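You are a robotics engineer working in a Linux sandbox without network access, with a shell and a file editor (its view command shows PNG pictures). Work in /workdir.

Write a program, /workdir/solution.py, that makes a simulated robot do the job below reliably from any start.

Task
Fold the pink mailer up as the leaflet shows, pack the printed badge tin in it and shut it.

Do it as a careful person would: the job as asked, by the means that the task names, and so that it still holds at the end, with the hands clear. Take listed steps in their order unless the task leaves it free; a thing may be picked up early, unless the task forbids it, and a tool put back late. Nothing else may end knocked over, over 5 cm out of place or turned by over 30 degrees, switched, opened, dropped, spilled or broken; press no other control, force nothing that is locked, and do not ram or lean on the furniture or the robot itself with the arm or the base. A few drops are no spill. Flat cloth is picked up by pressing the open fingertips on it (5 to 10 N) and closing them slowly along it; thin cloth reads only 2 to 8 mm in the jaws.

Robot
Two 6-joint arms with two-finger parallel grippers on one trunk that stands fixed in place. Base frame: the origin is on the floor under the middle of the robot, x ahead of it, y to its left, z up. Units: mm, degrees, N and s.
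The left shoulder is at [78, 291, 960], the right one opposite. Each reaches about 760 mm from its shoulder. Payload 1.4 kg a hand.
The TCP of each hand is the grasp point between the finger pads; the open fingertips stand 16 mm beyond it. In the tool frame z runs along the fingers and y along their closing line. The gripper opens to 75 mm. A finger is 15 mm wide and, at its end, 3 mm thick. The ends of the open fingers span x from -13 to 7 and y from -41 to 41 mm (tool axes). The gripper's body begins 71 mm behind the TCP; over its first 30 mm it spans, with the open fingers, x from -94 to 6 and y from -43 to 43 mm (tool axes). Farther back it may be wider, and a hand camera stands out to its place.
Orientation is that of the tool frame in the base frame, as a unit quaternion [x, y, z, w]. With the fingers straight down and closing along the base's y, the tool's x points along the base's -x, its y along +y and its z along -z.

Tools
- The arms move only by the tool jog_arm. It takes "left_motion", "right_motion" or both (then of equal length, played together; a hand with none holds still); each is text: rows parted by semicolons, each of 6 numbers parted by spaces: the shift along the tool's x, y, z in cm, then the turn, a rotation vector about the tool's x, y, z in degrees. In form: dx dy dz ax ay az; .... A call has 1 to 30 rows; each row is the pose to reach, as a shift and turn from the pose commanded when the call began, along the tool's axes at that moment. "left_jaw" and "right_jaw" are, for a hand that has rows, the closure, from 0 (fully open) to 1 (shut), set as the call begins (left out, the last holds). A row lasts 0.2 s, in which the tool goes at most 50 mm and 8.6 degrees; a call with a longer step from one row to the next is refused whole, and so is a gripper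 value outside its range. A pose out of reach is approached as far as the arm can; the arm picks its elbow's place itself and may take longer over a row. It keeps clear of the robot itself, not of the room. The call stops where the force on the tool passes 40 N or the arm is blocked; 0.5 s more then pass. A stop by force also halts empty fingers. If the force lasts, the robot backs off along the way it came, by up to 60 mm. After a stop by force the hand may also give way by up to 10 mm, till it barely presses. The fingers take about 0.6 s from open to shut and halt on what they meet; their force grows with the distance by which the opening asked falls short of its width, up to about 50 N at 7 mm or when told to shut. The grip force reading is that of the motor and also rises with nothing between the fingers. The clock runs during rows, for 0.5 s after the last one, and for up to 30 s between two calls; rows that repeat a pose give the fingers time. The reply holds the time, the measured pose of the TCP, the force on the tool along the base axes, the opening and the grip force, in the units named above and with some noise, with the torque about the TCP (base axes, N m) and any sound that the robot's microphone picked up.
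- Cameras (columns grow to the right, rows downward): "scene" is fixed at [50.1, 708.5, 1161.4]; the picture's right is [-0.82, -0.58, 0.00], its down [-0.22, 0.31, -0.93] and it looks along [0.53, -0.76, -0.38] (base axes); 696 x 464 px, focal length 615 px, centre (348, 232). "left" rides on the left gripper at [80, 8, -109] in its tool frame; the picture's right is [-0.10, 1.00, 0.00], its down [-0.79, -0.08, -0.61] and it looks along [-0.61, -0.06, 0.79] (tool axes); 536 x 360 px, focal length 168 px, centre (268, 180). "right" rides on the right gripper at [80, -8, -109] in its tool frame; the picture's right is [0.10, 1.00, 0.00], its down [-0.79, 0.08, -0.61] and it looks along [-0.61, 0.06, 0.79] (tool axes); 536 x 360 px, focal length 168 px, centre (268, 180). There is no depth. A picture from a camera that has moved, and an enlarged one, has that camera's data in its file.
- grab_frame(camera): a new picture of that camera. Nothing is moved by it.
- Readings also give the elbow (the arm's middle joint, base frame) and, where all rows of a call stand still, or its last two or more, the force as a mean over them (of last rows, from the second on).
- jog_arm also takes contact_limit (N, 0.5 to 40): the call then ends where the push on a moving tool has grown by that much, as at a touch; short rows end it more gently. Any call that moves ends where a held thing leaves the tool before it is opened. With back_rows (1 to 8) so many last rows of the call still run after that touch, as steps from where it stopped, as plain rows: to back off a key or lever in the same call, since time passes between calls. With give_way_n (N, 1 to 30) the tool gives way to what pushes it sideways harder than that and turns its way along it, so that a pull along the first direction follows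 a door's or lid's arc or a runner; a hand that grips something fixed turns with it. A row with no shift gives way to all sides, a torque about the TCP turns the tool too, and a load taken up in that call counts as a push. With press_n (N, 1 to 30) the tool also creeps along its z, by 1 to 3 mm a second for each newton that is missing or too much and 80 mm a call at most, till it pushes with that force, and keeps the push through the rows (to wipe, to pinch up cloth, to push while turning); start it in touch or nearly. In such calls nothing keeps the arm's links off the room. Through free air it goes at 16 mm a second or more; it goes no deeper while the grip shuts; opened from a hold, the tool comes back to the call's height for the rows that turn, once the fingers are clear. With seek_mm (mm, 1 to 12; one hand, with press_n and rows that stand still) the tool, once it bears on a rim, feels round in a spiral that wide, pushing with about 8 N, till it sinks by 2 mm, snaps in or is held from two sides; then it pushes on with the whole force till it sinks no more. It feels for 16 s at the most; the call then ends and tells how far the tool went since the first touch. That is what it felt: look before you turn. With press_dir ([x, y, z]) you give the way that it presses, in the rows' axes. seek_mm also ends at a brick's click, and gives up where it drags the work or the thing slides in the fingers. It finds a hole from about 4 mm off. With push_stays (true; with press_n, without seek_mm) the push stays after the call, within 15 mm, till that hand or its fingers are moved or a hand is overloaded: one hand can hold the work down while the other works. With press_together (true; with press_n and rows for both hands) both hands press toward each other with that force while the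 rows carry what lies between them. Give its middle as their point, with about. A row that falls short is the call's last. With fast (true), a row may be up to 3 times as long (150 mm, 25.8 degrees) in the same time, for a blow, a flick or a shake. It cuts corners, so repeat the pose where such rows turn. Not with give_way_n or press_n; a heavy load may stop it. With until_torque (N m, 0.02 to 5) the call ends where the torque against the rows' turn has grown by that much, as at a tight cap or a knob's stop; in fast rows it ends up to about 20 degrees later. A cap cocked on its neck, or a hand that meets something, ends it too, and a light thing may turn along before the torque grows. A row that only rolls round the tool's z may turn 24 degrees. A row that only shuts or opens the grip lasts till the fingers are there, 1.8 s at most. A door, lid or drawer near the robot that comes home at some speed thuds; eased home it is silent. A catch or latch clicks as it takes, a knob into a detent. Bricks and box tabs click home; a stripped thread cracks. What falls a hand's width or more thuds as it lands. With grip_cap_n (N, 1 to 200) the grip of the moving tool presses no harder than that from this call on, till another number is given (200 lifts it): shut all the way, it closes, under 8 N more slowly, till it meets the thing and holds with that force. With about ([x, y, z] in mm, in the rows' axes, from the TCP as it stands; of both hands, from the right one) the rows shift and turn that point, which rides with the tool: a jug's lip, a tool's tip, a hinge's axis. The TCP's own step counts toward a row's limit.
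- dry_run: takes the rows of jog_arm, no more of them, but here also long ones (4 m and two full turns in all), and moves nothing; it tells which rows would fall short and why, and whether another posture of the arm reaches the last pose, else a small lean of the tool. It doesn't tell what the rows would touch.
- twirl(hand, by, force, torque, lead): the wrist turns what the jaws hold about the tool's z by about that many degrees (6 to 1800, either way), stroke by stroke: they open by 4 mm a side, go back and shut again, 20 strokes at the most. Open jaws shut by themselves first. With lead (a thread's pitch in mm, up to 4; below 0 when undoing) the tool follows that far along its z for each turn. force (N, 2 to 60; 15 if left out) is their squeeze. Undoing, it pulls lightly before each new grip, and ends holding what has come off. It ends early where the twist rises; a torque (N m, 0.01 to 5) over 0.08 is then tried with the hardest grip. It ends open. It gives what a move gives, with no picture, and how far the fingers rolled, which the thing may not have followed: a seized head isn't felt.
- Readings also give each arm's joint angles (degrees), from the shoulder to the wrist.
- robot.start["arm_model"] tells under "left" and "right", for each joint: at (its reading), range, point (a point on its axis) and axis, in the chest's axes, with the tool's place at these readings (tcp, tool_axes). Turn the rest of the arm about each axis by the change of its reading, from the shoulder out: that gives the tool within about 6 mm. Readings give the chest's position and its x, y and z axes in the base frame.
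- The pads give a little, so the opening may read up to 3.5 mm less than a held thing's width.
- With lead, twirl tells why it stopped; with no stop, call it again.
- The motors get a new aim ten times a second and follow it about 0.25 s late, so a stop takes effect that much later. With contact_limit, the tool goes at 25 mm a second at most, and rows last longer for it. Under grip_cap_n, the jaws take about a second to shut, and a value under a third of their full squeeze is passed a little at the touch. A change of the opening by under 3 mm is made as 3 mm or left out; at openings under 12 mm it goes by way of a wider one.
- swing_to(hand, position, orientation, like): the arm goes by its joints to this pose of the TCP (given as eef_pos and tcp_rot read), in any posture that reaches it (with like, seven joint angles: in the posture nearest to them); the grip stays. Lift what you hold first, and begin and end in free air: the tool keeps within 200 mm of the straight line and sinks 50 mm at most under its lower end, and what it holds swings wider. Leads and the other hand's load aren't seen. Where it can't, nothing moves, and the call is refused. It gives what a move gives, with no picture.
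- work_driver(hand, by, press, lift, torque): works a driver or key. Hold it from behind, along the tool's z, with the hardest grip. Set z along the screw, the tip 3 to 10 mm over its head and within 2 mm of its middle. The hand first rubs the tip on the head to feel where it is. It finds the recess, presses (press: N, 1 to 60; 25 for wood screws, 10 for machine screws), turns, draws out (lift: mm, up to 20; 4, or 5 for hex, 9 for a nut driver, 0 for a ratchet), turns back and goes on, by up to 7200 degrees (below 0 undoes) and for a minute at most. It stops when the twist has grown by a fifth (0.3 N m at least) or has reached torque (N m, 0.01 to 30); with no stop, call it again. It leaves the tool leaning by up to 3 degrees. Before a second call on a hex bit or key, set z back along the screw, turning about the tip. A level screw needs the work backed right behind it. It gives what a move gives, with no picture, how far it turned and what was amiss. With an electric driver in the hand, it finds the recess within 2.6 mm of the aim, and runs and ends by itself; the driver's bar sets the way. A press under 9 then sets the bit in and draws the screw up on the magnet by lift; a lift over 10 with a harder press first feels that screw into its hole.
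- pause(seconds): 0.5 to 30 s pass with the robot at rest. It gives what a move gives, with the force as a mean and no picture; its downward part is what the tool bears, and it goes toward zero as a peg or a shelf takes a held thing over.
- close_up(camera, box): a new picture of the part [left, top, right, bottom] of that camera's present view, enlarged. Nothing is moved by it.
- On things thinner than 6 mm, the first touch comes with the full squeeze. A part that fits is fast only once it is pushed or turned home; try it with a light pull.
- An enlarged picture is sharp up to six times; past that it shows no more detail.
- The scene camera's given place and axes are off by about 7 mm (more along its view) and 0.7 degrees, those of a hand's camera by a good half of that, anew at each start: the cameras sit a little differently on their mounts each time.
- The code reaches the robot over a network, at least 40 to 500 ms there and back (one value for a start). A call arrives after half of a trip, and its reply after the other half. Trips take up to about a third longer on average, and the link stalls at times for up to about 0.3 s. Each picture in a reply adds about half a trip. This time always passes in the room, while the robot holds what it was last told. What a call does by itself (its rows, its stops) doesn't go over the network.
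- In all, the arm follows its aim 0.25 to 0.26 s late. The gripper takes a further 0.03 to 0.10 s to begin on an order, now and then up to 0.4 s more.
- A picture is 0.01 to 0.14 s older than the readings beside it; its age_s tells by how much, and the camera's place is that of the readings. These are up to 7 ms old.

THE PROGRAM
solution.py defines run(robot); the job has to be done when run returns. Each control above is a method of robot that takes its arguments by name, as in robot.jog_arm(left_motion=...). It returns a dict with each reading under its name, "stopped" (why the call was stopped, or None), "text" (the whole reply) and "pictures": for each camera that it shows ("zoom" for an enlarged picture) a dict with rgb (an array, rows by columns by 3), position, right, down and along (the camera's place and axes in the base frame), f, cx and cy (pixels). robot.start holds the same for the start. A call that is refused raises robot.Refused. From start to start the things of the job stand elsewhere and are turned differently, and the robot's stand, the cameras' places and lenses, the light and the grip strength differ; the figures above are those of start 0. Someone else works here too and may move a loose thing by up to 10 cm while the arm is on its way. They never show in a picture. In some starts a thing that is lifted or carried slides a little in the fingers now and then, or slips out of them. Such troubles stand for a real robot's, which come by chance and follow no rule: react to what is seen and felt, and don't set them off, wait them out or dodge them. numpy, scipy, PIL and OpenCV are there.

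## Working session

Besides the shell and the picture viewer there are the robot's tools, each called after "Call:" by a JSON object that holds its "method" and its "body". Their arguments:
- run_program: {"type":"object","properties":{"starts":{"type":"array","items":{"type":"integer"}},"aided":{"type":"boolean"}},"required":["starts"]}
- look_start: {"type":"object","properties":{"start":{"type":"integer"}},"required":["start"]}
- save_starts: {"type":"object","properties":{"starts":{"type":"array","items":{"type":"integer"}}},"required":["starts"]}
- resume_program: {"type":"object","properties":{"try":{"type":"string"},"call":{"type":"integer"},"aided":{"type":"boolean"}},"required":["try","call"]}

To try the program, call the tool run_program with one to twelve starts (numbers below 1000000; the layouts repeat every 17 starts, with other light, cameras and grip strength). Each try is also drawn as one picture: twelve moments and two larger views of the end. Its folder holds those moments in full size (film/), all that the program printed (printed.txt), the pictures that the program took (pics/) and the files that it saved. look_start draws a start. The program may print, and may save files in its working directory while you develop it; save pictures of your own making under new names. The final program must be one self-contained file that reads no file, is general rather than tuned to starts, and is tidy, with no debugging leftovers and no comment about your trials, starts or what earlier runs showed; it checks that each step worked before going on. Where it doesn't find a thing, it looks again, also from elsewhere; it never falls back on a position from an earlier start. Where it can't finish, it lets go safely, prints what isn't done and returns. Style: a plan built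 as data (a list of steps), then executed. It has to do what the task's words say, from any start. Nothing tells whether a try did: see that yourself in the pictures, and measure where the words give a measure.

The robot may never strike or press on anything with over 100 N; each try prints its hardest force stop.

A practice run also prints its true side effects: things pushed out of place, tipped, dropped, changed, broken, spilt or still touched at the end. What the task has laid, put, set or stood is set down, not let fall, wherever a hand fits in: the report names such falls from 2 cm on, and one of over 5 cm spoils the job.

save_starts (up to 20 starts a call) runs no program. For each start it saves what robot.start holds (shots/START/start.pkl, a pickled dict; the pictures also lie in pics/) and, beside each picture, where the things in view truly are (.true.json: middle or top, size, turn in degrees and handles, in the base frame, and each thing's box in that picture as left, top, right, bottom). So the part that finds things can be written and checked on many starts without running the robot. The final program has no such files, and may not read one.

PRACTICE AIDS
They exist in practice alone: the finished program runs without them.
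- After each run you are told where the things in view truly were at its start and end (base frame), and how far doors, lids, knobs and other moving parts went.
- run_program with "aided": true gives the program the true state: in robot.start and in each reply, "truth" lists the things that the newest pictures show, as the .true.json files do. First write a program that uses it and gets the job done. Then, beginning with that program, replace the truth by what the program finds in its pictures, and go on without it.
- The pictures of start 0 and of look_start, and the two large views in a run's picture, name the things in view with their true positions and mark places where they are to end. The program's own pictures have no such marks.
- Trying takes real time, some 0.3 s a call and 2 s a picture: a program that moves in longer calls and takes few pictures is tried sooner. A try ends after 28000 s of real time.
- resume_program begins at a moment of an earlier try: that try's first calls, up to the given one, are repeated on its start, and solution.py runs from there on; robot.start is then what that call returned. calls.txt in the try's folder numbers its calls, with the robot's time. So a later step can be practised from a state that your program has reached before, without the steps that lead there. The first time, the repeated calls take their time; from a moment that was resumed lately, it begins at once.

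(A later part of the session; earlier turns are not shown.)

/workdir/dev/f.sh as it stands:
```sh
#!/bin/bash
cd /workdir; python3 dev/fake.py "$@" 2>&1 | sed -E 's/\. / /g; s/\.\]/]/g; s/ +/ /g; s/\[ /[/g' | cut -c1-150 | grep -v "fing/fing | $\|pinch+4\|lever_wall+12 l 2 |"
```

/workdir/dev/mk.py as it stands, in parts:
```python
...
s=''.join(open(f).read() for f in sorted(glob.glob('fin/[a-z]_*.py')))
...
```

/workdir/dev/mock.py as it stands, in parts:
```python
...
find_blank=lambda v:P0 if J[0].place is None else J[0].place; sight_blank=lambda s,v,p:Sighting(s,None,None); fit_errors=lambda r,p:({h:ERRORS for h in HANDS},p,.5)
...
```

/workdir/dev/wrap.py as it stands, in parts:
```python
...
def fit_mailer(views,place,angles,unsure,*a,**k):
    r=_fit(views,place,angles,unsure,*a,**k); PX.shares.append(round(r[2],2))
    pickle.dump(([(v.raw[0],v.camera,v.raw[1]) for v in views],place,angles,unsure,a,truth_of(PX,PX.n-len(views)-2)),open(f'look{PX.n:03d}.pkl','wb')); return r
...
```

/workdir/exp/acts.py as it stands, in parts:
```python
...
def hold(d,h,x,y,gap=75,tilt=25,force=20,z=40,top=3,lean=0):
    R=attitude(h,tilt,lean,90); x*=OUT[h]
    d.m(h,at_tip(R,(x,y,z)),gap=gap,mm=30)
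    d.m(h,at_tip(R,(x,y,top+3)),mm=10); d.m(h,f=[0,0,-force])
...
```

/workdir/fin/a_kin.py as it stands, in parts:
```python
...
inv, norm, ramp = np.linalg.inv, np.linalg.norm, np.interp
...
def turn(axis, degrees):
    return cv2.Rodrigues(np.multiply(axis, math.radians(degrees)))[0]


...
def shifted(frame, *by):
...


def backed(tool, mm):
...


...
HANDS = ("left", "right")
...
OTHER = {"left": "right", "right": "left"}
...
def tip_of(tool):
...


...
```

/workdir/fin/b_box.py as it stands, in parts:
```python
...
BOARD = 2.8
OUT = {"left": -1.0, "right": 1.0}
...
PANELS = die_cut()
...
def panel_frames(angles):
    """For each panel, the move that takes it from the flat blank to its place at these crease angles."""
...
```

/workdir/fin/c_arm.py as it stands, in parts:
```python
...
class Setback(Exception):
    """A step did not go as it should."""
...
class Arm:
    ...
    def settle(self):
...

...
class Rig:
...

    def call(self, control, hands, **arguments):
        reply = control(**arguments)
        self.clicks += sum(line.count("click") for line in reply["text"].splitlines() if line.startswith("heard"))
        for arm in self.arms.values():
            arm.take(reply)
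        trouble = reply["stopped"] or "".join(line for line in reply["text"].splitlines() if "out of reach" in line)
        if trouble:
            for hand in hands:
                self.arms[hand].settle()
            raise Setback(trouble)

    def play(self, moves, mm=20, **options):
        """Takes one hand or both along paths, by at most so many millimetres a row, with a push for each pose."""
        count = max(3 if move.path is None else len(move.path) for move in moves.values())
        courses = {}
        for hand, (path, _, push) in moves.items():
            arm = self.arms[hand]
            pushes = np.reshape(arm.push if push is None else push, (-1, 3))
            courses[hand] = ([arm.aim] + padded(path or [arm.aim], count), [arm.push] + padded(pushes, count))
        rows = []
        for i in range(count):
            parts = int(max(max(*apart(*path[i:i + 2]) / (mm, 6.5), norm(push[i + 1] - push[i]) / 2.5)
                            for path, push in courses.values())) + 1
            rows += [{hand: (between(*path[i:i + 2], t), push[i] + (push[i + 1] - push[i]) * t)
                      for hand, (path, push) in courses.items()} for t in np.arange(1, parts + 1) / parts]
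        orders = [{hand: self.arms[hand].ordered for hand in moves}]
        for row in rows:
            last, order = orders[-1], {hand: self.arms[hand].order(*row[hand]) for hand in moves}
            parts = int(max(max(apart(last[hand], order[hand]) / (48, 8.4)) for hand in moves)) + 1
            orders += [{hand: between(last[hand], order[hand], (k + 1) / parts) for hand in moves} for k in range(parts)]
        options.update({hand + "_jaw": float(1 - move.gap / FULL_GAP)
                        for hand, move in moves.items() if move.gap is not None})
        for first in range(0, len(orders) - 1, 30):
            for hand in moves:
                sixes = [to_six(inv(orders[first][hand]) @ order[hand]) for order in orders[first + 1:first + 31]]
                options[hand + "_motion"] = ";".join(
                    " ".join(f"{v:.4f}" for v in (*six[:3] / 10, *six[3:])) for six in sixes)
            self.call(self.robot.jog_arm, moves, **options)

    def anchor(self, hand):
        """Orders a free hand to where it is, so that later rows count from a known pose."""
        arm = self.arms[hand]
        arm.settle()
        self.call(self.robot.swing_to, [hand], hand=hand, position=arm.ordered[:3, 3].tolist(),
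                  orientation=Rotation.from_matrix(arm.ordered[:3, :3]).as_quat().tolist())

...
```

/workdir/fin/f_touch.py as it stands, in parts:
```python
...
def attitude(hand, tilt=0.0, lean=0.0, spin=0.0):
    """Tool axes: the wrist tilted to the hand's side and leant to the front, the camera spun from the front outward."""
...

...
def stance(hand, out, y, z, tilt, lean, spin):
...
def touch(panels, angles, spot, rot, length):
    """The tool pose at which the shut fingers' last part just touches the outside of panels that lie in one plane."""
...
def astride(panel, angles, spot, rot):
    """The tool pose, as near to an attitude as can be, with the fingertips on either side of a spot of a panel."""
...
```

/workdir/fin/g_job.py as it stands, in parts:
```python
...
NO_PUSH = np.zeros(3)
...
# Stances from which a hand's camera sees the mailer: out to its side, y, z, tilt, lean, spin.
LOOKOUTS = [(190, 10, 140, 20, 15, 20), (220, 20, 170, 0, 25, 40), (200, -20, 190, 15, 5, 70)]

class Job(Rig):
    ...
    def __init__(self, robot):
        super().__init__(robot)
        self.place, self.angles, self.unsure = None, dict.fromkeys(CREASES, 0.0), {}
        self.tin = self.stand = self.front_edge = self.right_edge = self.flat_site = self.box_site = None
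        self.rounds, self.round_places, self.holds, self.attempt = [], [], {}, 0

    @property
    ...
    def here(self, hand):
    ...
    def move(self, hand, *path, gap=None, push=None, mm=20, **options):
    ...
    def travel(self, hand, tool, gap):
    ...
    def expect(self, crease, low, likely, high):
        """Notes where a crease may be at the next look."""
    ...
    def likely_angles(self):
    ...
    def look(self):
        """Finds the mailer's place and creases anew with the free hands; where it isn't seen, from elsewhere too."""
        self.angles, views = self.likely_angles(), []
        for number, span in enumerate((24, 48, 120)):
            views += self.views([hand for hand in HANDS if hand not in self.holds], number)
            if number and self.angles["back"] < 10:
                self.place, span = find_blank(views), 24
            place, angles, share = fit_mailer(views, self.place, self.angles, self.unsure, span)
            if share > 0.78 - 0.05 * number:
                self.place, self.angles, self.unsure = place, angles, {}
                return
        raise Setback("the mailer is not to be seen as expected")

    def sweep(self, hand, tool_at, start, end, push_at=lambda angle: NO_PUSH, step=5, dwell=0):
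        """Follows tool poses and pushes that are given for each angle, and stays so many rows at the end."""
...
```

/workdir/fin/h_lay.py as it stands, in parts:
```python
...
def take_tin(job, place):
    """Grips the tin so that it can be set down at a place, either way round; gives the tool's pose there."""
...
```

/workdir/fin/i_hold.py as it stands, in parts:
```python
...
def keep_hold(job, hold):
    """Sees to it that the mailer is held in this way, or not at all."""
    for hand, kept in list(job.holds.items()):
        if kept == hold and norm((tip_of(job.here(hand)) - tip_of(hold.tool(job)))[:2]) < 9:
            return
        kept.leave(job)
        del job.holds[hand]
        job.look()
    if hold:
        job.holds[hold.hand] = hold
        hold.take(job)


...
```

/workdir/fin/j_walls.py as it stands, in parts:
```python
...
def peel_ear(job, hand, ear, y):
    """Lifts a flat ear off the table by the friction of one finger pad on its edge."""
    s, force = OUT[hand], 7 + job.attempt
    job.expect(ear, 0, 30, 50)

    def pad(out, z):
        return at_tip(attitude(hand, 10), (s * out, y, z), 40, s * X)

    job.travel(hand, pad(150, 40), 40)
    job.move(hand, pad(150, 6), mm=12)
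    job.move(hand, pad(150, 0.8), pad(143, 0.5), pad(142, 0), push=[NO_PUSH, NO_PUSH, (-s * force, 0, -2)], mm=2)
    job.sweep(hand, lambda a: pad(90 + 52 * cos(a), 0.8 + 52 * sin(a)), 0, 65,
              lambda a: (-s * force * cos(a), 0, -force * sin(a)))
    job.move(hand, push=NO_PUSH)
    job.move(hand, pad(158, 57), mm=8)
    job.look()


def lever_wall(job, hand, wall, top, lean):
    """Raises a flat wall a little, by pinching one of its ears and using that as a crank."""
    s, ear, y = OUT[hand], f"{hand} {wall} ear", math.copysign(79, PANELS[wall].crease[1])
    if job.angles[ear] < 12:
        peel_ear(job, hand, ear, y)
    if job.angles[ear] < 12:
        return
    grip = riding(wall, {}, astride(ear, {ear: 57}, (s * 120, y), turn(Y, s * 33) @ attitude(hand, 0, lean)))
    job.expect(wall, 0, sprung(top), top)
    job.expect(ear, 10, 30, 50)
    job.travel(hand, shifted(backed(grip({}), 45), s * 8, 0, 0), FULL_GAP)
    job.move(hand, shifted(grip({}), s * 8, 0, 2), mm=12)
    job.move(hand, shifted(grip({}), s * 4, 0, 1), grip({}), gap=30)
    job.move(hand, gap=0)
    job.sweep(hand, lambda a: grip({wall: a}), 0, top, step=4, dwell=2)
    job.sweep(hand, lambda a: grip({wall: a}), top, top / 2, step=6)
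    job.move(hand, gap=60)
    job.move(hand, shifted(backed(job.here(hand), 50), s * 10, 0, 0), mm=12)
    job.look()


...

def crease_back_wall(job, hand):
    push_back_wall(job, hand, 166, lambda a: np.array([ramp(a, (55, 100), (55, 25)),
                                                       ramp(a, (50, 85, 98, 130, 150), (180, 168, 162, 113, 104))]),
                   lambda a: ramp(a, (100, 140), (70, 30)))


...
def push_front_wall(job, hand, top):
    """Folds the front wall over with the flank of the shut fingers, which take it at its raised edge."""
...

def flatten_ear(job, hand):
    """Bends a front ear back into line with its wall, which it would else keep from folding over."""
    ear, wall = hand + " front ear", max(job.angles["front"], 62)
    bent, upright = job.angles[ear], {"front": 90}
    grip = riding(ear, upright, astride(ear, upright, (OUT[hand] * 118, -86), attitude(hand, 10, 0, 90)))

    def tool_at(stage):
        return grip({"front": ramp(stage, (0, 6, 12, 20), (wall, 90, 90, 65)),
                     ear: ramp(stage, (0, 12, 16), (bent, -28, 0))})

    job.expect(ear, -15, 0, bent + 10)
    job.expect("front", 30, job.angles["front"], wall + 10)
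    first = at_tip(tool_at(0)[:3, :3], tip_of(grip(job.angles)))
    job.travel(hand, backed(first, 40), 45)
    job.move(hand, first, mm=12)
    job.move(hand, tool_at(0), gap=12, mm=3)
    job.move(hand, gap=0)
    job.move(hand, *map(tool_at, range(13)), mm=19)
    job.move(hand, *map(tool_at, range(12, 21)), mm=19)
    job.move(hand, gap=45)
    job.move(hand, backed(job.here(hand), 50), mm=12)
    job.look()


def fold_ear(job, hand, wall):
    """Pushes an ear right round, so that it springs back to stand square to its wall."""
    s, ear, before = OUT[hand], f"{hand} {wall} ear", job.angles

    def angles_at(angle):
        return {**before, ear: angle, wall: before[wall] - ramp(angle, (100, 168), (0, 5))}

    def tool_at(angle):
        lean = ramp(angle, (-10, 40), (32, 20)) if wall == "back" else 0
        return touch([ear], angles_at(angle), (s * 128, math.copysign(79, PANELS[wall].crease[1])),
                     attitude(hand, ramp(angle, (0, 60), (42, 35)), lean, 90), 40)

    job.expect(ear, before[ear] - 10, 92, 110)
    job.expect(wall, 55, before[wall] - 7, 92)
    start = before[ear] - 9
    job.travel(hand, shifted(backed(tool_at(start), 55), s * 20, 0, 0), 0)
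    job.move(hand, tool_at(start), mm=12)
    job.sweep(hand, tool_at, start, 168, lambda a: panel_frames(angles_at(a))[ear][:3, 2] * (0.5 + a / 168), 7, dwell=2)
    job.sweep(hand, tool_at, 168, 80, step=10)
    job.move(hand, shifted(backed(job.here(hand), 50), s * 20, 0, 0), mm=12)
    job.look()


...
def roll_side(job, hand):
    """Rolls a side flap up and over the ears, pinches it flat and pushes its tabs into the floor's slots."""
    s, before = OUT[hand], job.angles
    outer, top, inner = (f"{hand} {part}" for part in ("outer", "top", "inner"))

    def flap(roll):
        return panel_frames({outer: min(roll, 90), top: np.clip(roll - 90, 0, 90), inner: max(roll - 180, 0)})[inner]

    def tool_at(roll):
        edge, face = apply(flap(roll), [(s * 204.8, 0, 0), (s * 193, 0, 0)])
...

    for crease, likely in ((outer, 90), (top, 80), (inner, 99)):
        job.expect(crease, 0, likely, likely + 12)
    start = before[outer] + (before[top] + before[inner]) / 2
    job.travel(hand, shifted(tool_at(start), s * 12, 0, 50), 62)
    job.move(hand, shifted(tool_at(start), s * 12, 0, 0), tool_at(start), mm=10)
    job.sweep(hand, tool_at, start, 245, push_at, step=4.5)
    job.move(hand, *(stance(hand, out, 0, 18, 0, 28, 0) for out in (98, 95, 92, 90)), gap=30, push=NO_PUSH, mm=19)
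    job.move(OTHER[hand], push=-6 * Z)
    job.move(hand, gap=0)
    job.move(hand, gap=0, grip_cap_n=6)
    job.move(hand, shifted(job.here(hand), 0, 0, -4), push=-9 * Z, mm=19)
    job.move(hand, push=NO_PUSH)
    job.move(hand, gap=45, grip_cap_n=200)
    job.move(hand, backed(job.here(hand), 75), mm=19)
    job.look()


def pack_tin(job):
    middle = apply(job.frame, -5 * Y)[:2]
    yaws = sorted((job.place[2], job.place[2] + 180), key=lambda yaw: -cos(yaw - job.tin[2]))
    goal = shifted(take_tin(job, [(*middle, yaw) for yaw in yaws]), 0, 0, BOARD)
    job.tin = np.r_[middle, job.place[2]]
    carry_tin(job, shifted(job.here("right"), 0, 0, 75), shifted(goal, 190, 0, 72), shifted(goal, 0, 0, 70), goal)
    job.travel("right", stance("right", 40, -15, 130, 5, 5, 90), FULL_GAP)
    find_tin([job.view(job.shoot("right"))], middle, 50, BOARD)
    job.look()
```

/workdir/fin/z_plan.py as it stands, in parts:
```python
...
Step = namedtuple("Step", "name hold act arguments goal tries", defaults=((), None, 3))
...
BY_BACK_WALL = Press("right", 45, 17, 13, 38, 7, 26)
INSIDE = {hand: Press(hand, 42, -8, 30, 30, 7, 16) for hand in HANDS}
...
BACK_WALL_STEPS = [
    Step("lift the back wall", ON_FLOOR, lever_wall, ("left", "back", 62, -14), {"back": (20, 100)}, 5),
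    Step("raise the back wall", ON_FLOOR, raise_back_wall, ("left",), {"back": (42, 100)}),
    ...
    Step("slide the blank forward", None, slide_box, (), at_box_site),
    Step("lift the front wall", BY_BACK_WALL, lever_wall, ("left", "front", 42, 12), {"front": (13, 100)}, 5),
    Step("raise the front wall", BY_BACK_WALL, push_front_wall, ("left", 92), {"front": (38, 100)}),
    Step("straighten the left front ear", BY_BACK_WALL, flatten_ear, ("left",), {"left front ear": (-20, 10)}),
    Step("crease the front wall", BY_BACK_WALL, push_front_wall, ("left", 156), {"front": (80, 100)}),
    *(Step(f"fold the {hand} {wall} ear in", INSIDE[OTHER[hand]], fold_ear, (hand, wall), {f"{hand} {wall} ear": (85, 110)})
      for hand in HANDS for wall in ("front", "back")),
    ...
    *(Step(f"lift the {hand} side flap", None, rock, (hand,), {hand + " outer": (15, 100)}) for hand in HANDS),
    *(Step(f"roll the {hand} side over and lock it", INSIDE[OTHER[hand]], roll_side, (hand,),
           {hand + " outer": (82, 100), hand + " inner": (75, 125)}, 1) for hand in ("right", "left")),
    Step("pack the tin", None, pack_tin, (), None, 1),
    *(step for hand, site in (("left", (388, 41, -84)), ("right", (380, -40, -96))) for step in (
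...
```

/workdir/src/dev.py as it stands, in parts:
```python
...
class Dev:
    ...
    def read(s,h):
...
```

View /workdir/tmp/v.png

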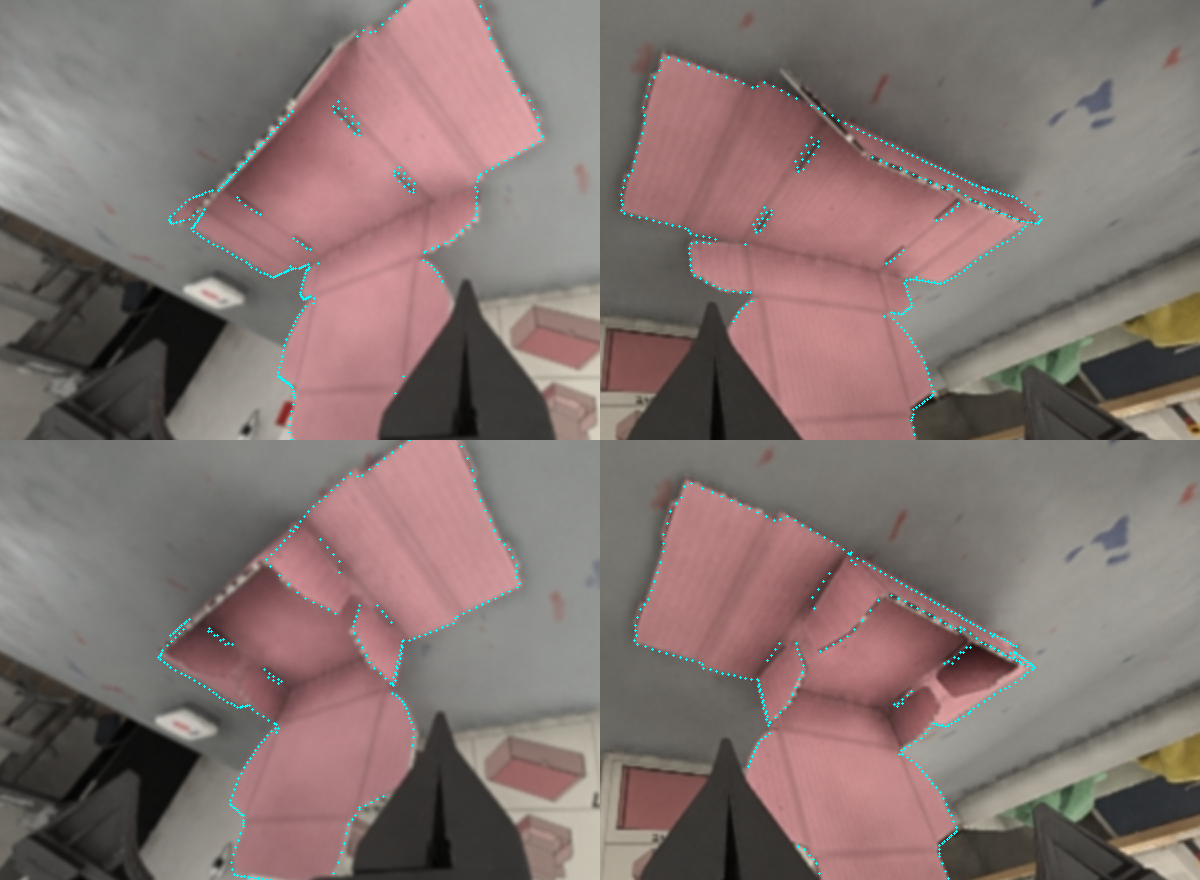

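```bash
cd /workdir && python3 - <<'EOF'
def edit(p,*pairs):
    p='/workdir/fin/'+p; s=open(p).read()
    for a,b in zip(pairs[::2],pairs[1::2]):
        if isinstance(a,tuple): a=s[s.index(a[0]):s.index(a[1],s.index(a[0]))]
        assert s.count(a)==1,(p,a,s.count(a)); s=s.replace(a,b)
    open(p,'w').write(s)
import inspect
open('/workdir/dev/ed.py','w').write('''def edit(p,*pairs):
    p=p if '/' in p else '/workdir/fin/'+p; s=open(p).read()
    for a,b in zip(pairs[::2],pairs[1::2]):
        if isinstance(a,tuple): a=s[s.index(a[0]):s.index(a[1],s.index(a[0])) if a[1] else None]
        assert s.count(a)==1,(p,a,s.count(a)); s=s.replace(a,b)
    open(p,'w').write(s)
''')
edit('c_arm.py',"def call(self, control, hands, **arguments):","def call(self, control, **arguments):","            for hand in hands:\n                self.arms[hand].settle()","            for arm in self.arms.values():\n                arm.settle()","self.robot.jog_arm, moves,","self.robot.jog_arm,","self.robot.swing_to, [hand],","self.robot.swing_to,")
edit('g_job.py',("LOOKOUTS = ","\n"),"LOOKOUTS = [(200, -25, 140, 10, 30, 20), (190, 0, 150, 10, 5, 90), (180, 20, 110, 25, 12, 45), (220, -10, 190, 0, 22, 55)]",
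("        self.angles, views = self.likely_angles(), []","        raise Setback(\"the mailer is not"),'''        self.angles, hands = self.likely_angles(), [hand for hand in HANDS if hand not in self.holds]
        views, unsure = self.views(hands, 0), self.unsure
        for number, (span, enough) in enumerate(((24, 0.8), (48, 0.76), (120, 0.7))):
            views += self.views(hands, number + 1)
            if self.angles["back"] < 10:
                self.place, span = find_blank(views) if number else self.place, 32
            elif number:
                unsure = {**{crease: (a - 30, a, a + 20) for crease, a in self.angles.items()}, **self.unsure}
            place, angles, share = fit_mailer(views, self.place, self.angles, unsure, span)
            if share > enough:
                self.place, self.angles, self.unsure = place, angles, {}
                return
''',"self.attempt = [], [], {}, 0","self.attempt = [], [], {}, 0\n        self.tabs_home = dict.fromkeys(HANDS, 0)")
edit('i_hold.py',("        if kept == hold and","        kept.leave"),'''        if hold and kept[:-1] == hold[:-1] and norm((tip_of(job.here(hand)) - tip_of(hold.tool(job)))[:2]) < 9:
            if job.arms[hand].push[2] != -hold.force:
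                job.move(hand, push=-hold.force * Z)
            return
''',"        del job.holds[hand]\n        job.look()","        del job.holds[hand]\n        if not hold or hold.hand != hand:\n            job.look()")
edit('j_walls.py',"s, force = OUT[hand], 7 + job.attempt","s, force = OUT[hand], 8 + job.attempt",
"astride(ear, {ear: 57}, (s * 120, y), turn(Y, s * 33)","astride(ear, {ear: bent}, (s * 120, y), turn(Y, s * (90 - bent))","wall, top, lean):","wall, top, lean, bent):","job.expect(ear, 10, 30, 50)","job.expect(ear, 10, bent / 2 + 3, 50)","job.expect(ear, 0, 30, 50)","job.expect(ear, 0, 22, 50)",
"def crease_back_wall(job, hand):\n","def crease_back_wall(job, hand):\n    job.expect(hand + \" back ear\", -24, -4, 36)\n    job.expect(OTHER[hand] + \" back ear\", -28, -12, 8)\n",
"def flatten_ear(",'''def crease_front_wall(job, hand):
    job.expect(hand + " front ear", -28, -8, 12)
    job.expect(OTHER[hand] + " front ear", -28, -14, 8)
    push_front_wall(job, hand, 156)


def flatten_ear(''',
("    s, ear, before = OUT[hand], f\"{hand} {wall} ear\", job.angles","    job.sweep(hand, tool_at, 168, 80"),'''    s, ear, before, behind = OUT[hand], f"{hand} {wall} ear", job.angles, np.sign(PANELS[wall].crease[1])
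    leaning = min(before[wall] - 3, 71)

    def angles_at(angle):
        return {**before, ear: angle, wall: ramp(angle, (90, 168), (before[wall], leaning - 2))}

    def tool_at(angle):
        lean = ramp(angle, (-10, 40), (32, 20)) if wall == "back" else 0
        tool = touch([ear], angles_at(angle), (s * 128, behind * 79),
                     attitude(hand, ramp(angle, (0, 60), (42, 35)), lean, 90), 40)
        return shifted(tool, 0, 0, max(0, 8 - tip_of(tool)[2]))

    job.expect(ear, before[ear] - 10, 91, 104)
    job.expect(wall, 36, leaning, 92)
    first = shifted(tool_at(before[ear]), 0, behind * 12, 0)
    job.travel(hand, shifted(backed(first, 55), s * 20, 0, 0), 0)
    job.move(hand, first, mm=12)
    job.sweep(hand, tool_at, before[ear], 168, lambda a: panel_frames(angles_at(a))[ear][:3, 2] * (0.5 + a / 168), 7, 3)
''',
("    job.move(OTHER[hand], push=-6 * Z)","def pack_tin"),'''    push_tabs_home(job, hand)


def push_tabs_home(job, hand):
    """Pinches a rolled side wall flat, then rubs its inner layer down, so that the tabs click into the floor's slots."""
    clicks = job.clicks
    try:
        job.move(OTHER[hand], push=-6 * Z)
        job.move(hand, gap=0)
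        job.move(hand, gap=0, grip_cap_n=6)
        job.move(hand, shifted(job.here(hand), 0, 0, -4), push=-(9 + 3 * job.attempt) * Z, mm=19)
        job.move(hand, push=NO_PUSH)
        job.move(hand, gap=45, grip_cap_n=200)
    finally:
        job.tabs_home[hand] += job.clicks - clicks
    job.move(hand, backed(job.here(hand), 75), mm=19)
    job.look()


def lock_side(job, hand):
    if not job.tabs_home[hand]:
        straddling = stance(hand, 90, 0, 18, 0, 28, 0)
        job.travel(hand, backed(straddling, 75), 55)
        job.move(hand, straddling, mm=12)
        push_tabs_home(job, hand)
    if not job.tabs_home[hand]:
        raise Setback("the tabs don't click home")


''',"over the ears, pinches it flat and pushes its tabs into the floor's slots.","over the ears, and locks it there.",
("    yaws = sorted(","    carry_tin"),"    goal = shifted(take_tin(job, (*middle, job.place[2])), 0, 0, BOARD)\n")
edit('z_plan.py','"back", 62, -14)','"back", 64, -14, 48)','"front", 42, 12)','"front", 44, 12, 57)','ear", BY_BACK_WALL, flatten','ear", BY_BACK_WALL._replace(force=14), flatten','push_front_wall, ("left", 156)','crease_front_wall, ("left",)','(85, 110)})','(83, 110)})',
('    *(Step(f"roll the','    Step("pack'),'''    *(step for hand in ("right", "left") for step in (
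        Step(f"roll the {hand} side over the ears", INSIDE[OTHER[hand]], roll_side, (hand,),
             {hand + " outer": (76, 100), hand + " top": (60, 100), hand + " inner": (75, 125)}),
        Step(f"lock the {hand} side", INSIDE[OTHER[hand]]._replace(force=6), lock_side, (hand,)))),
''')
EOF
dev/f.sh 1 4 50 | tr '\n' ' '; dev/mk.py && python3 dev/mock.py
```

```text
== 1 [328 40 -87] [356 -15 -26]  views+3 l 17 trunk=-11cam |   views+3 l 15 trunk=-8cam |   views+3 l 17 trunk=-11cam |   views+3 l 15 trunk=-8cam |   views+3 l 27 trunk=-11cam |   views+3 l 15 trunk=-8cam |   views+3 l 23 trunk=-11cam |   views+3 l 15 trunk=-8cam |   views+3 l 15 trunk=-11cam |   views+3 r 17 trunk=-11cam |   views+3 l 15 trunk=-8cam |   views+3 r 15 trunk=-8cam |   drag [-132 -0] [132 0] [328 40 -87] [400 40 -90]  flatten_ear+13 l 17 trunk=-10hub |   flatten_ear+14 l 5 trunk=-8hub |   flatten_ear+20 l 6 trunk=-2hub |   rock+9 l 25 arms=16arm/rail |   pinch+2 l 7 arms=17arm/rail |   rock+14 l 8 arms=21arm/rail |   rock+9 r 25 arms=12rail/arm |   pinch+2 r 7 arms=12rail/arm |   rock+14 r 8 arms=18rail/arm |  FAIL 20 the tabs don't click home mock ok t=1180 calls=567
```

```bash
cd /workdir && ls fin dev && wc -l fin/*.py
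```

```text
dev:
ed.py
f.sh
fake.py
layouts.pkl
layouts.py
log.sh
looks.py
mk.py
mock.py
wrap.py

fin:
a_kin.py
b_box.py
c_arm.py
d_see.py
e_find.py
f_touch.py
g_job.py
h_lay.py
i_hold.py
j_walls.py
k_lid.py
z_plan.py
  164 fin/a_kin.py
  119 fin/b_box.py
  146 fin/c_arm.py
  182 fin/d_see.py
  166 fin/e_find.py
   43 fin/f_touch.py
  100 fin/g_job.py
  215 fin/h_lay.py
  100 fin/i_hold.py
  284 fin/j_walls.py
  153 fin/k_lid.py
   80 fin/z_plan.py
 1752 total
```

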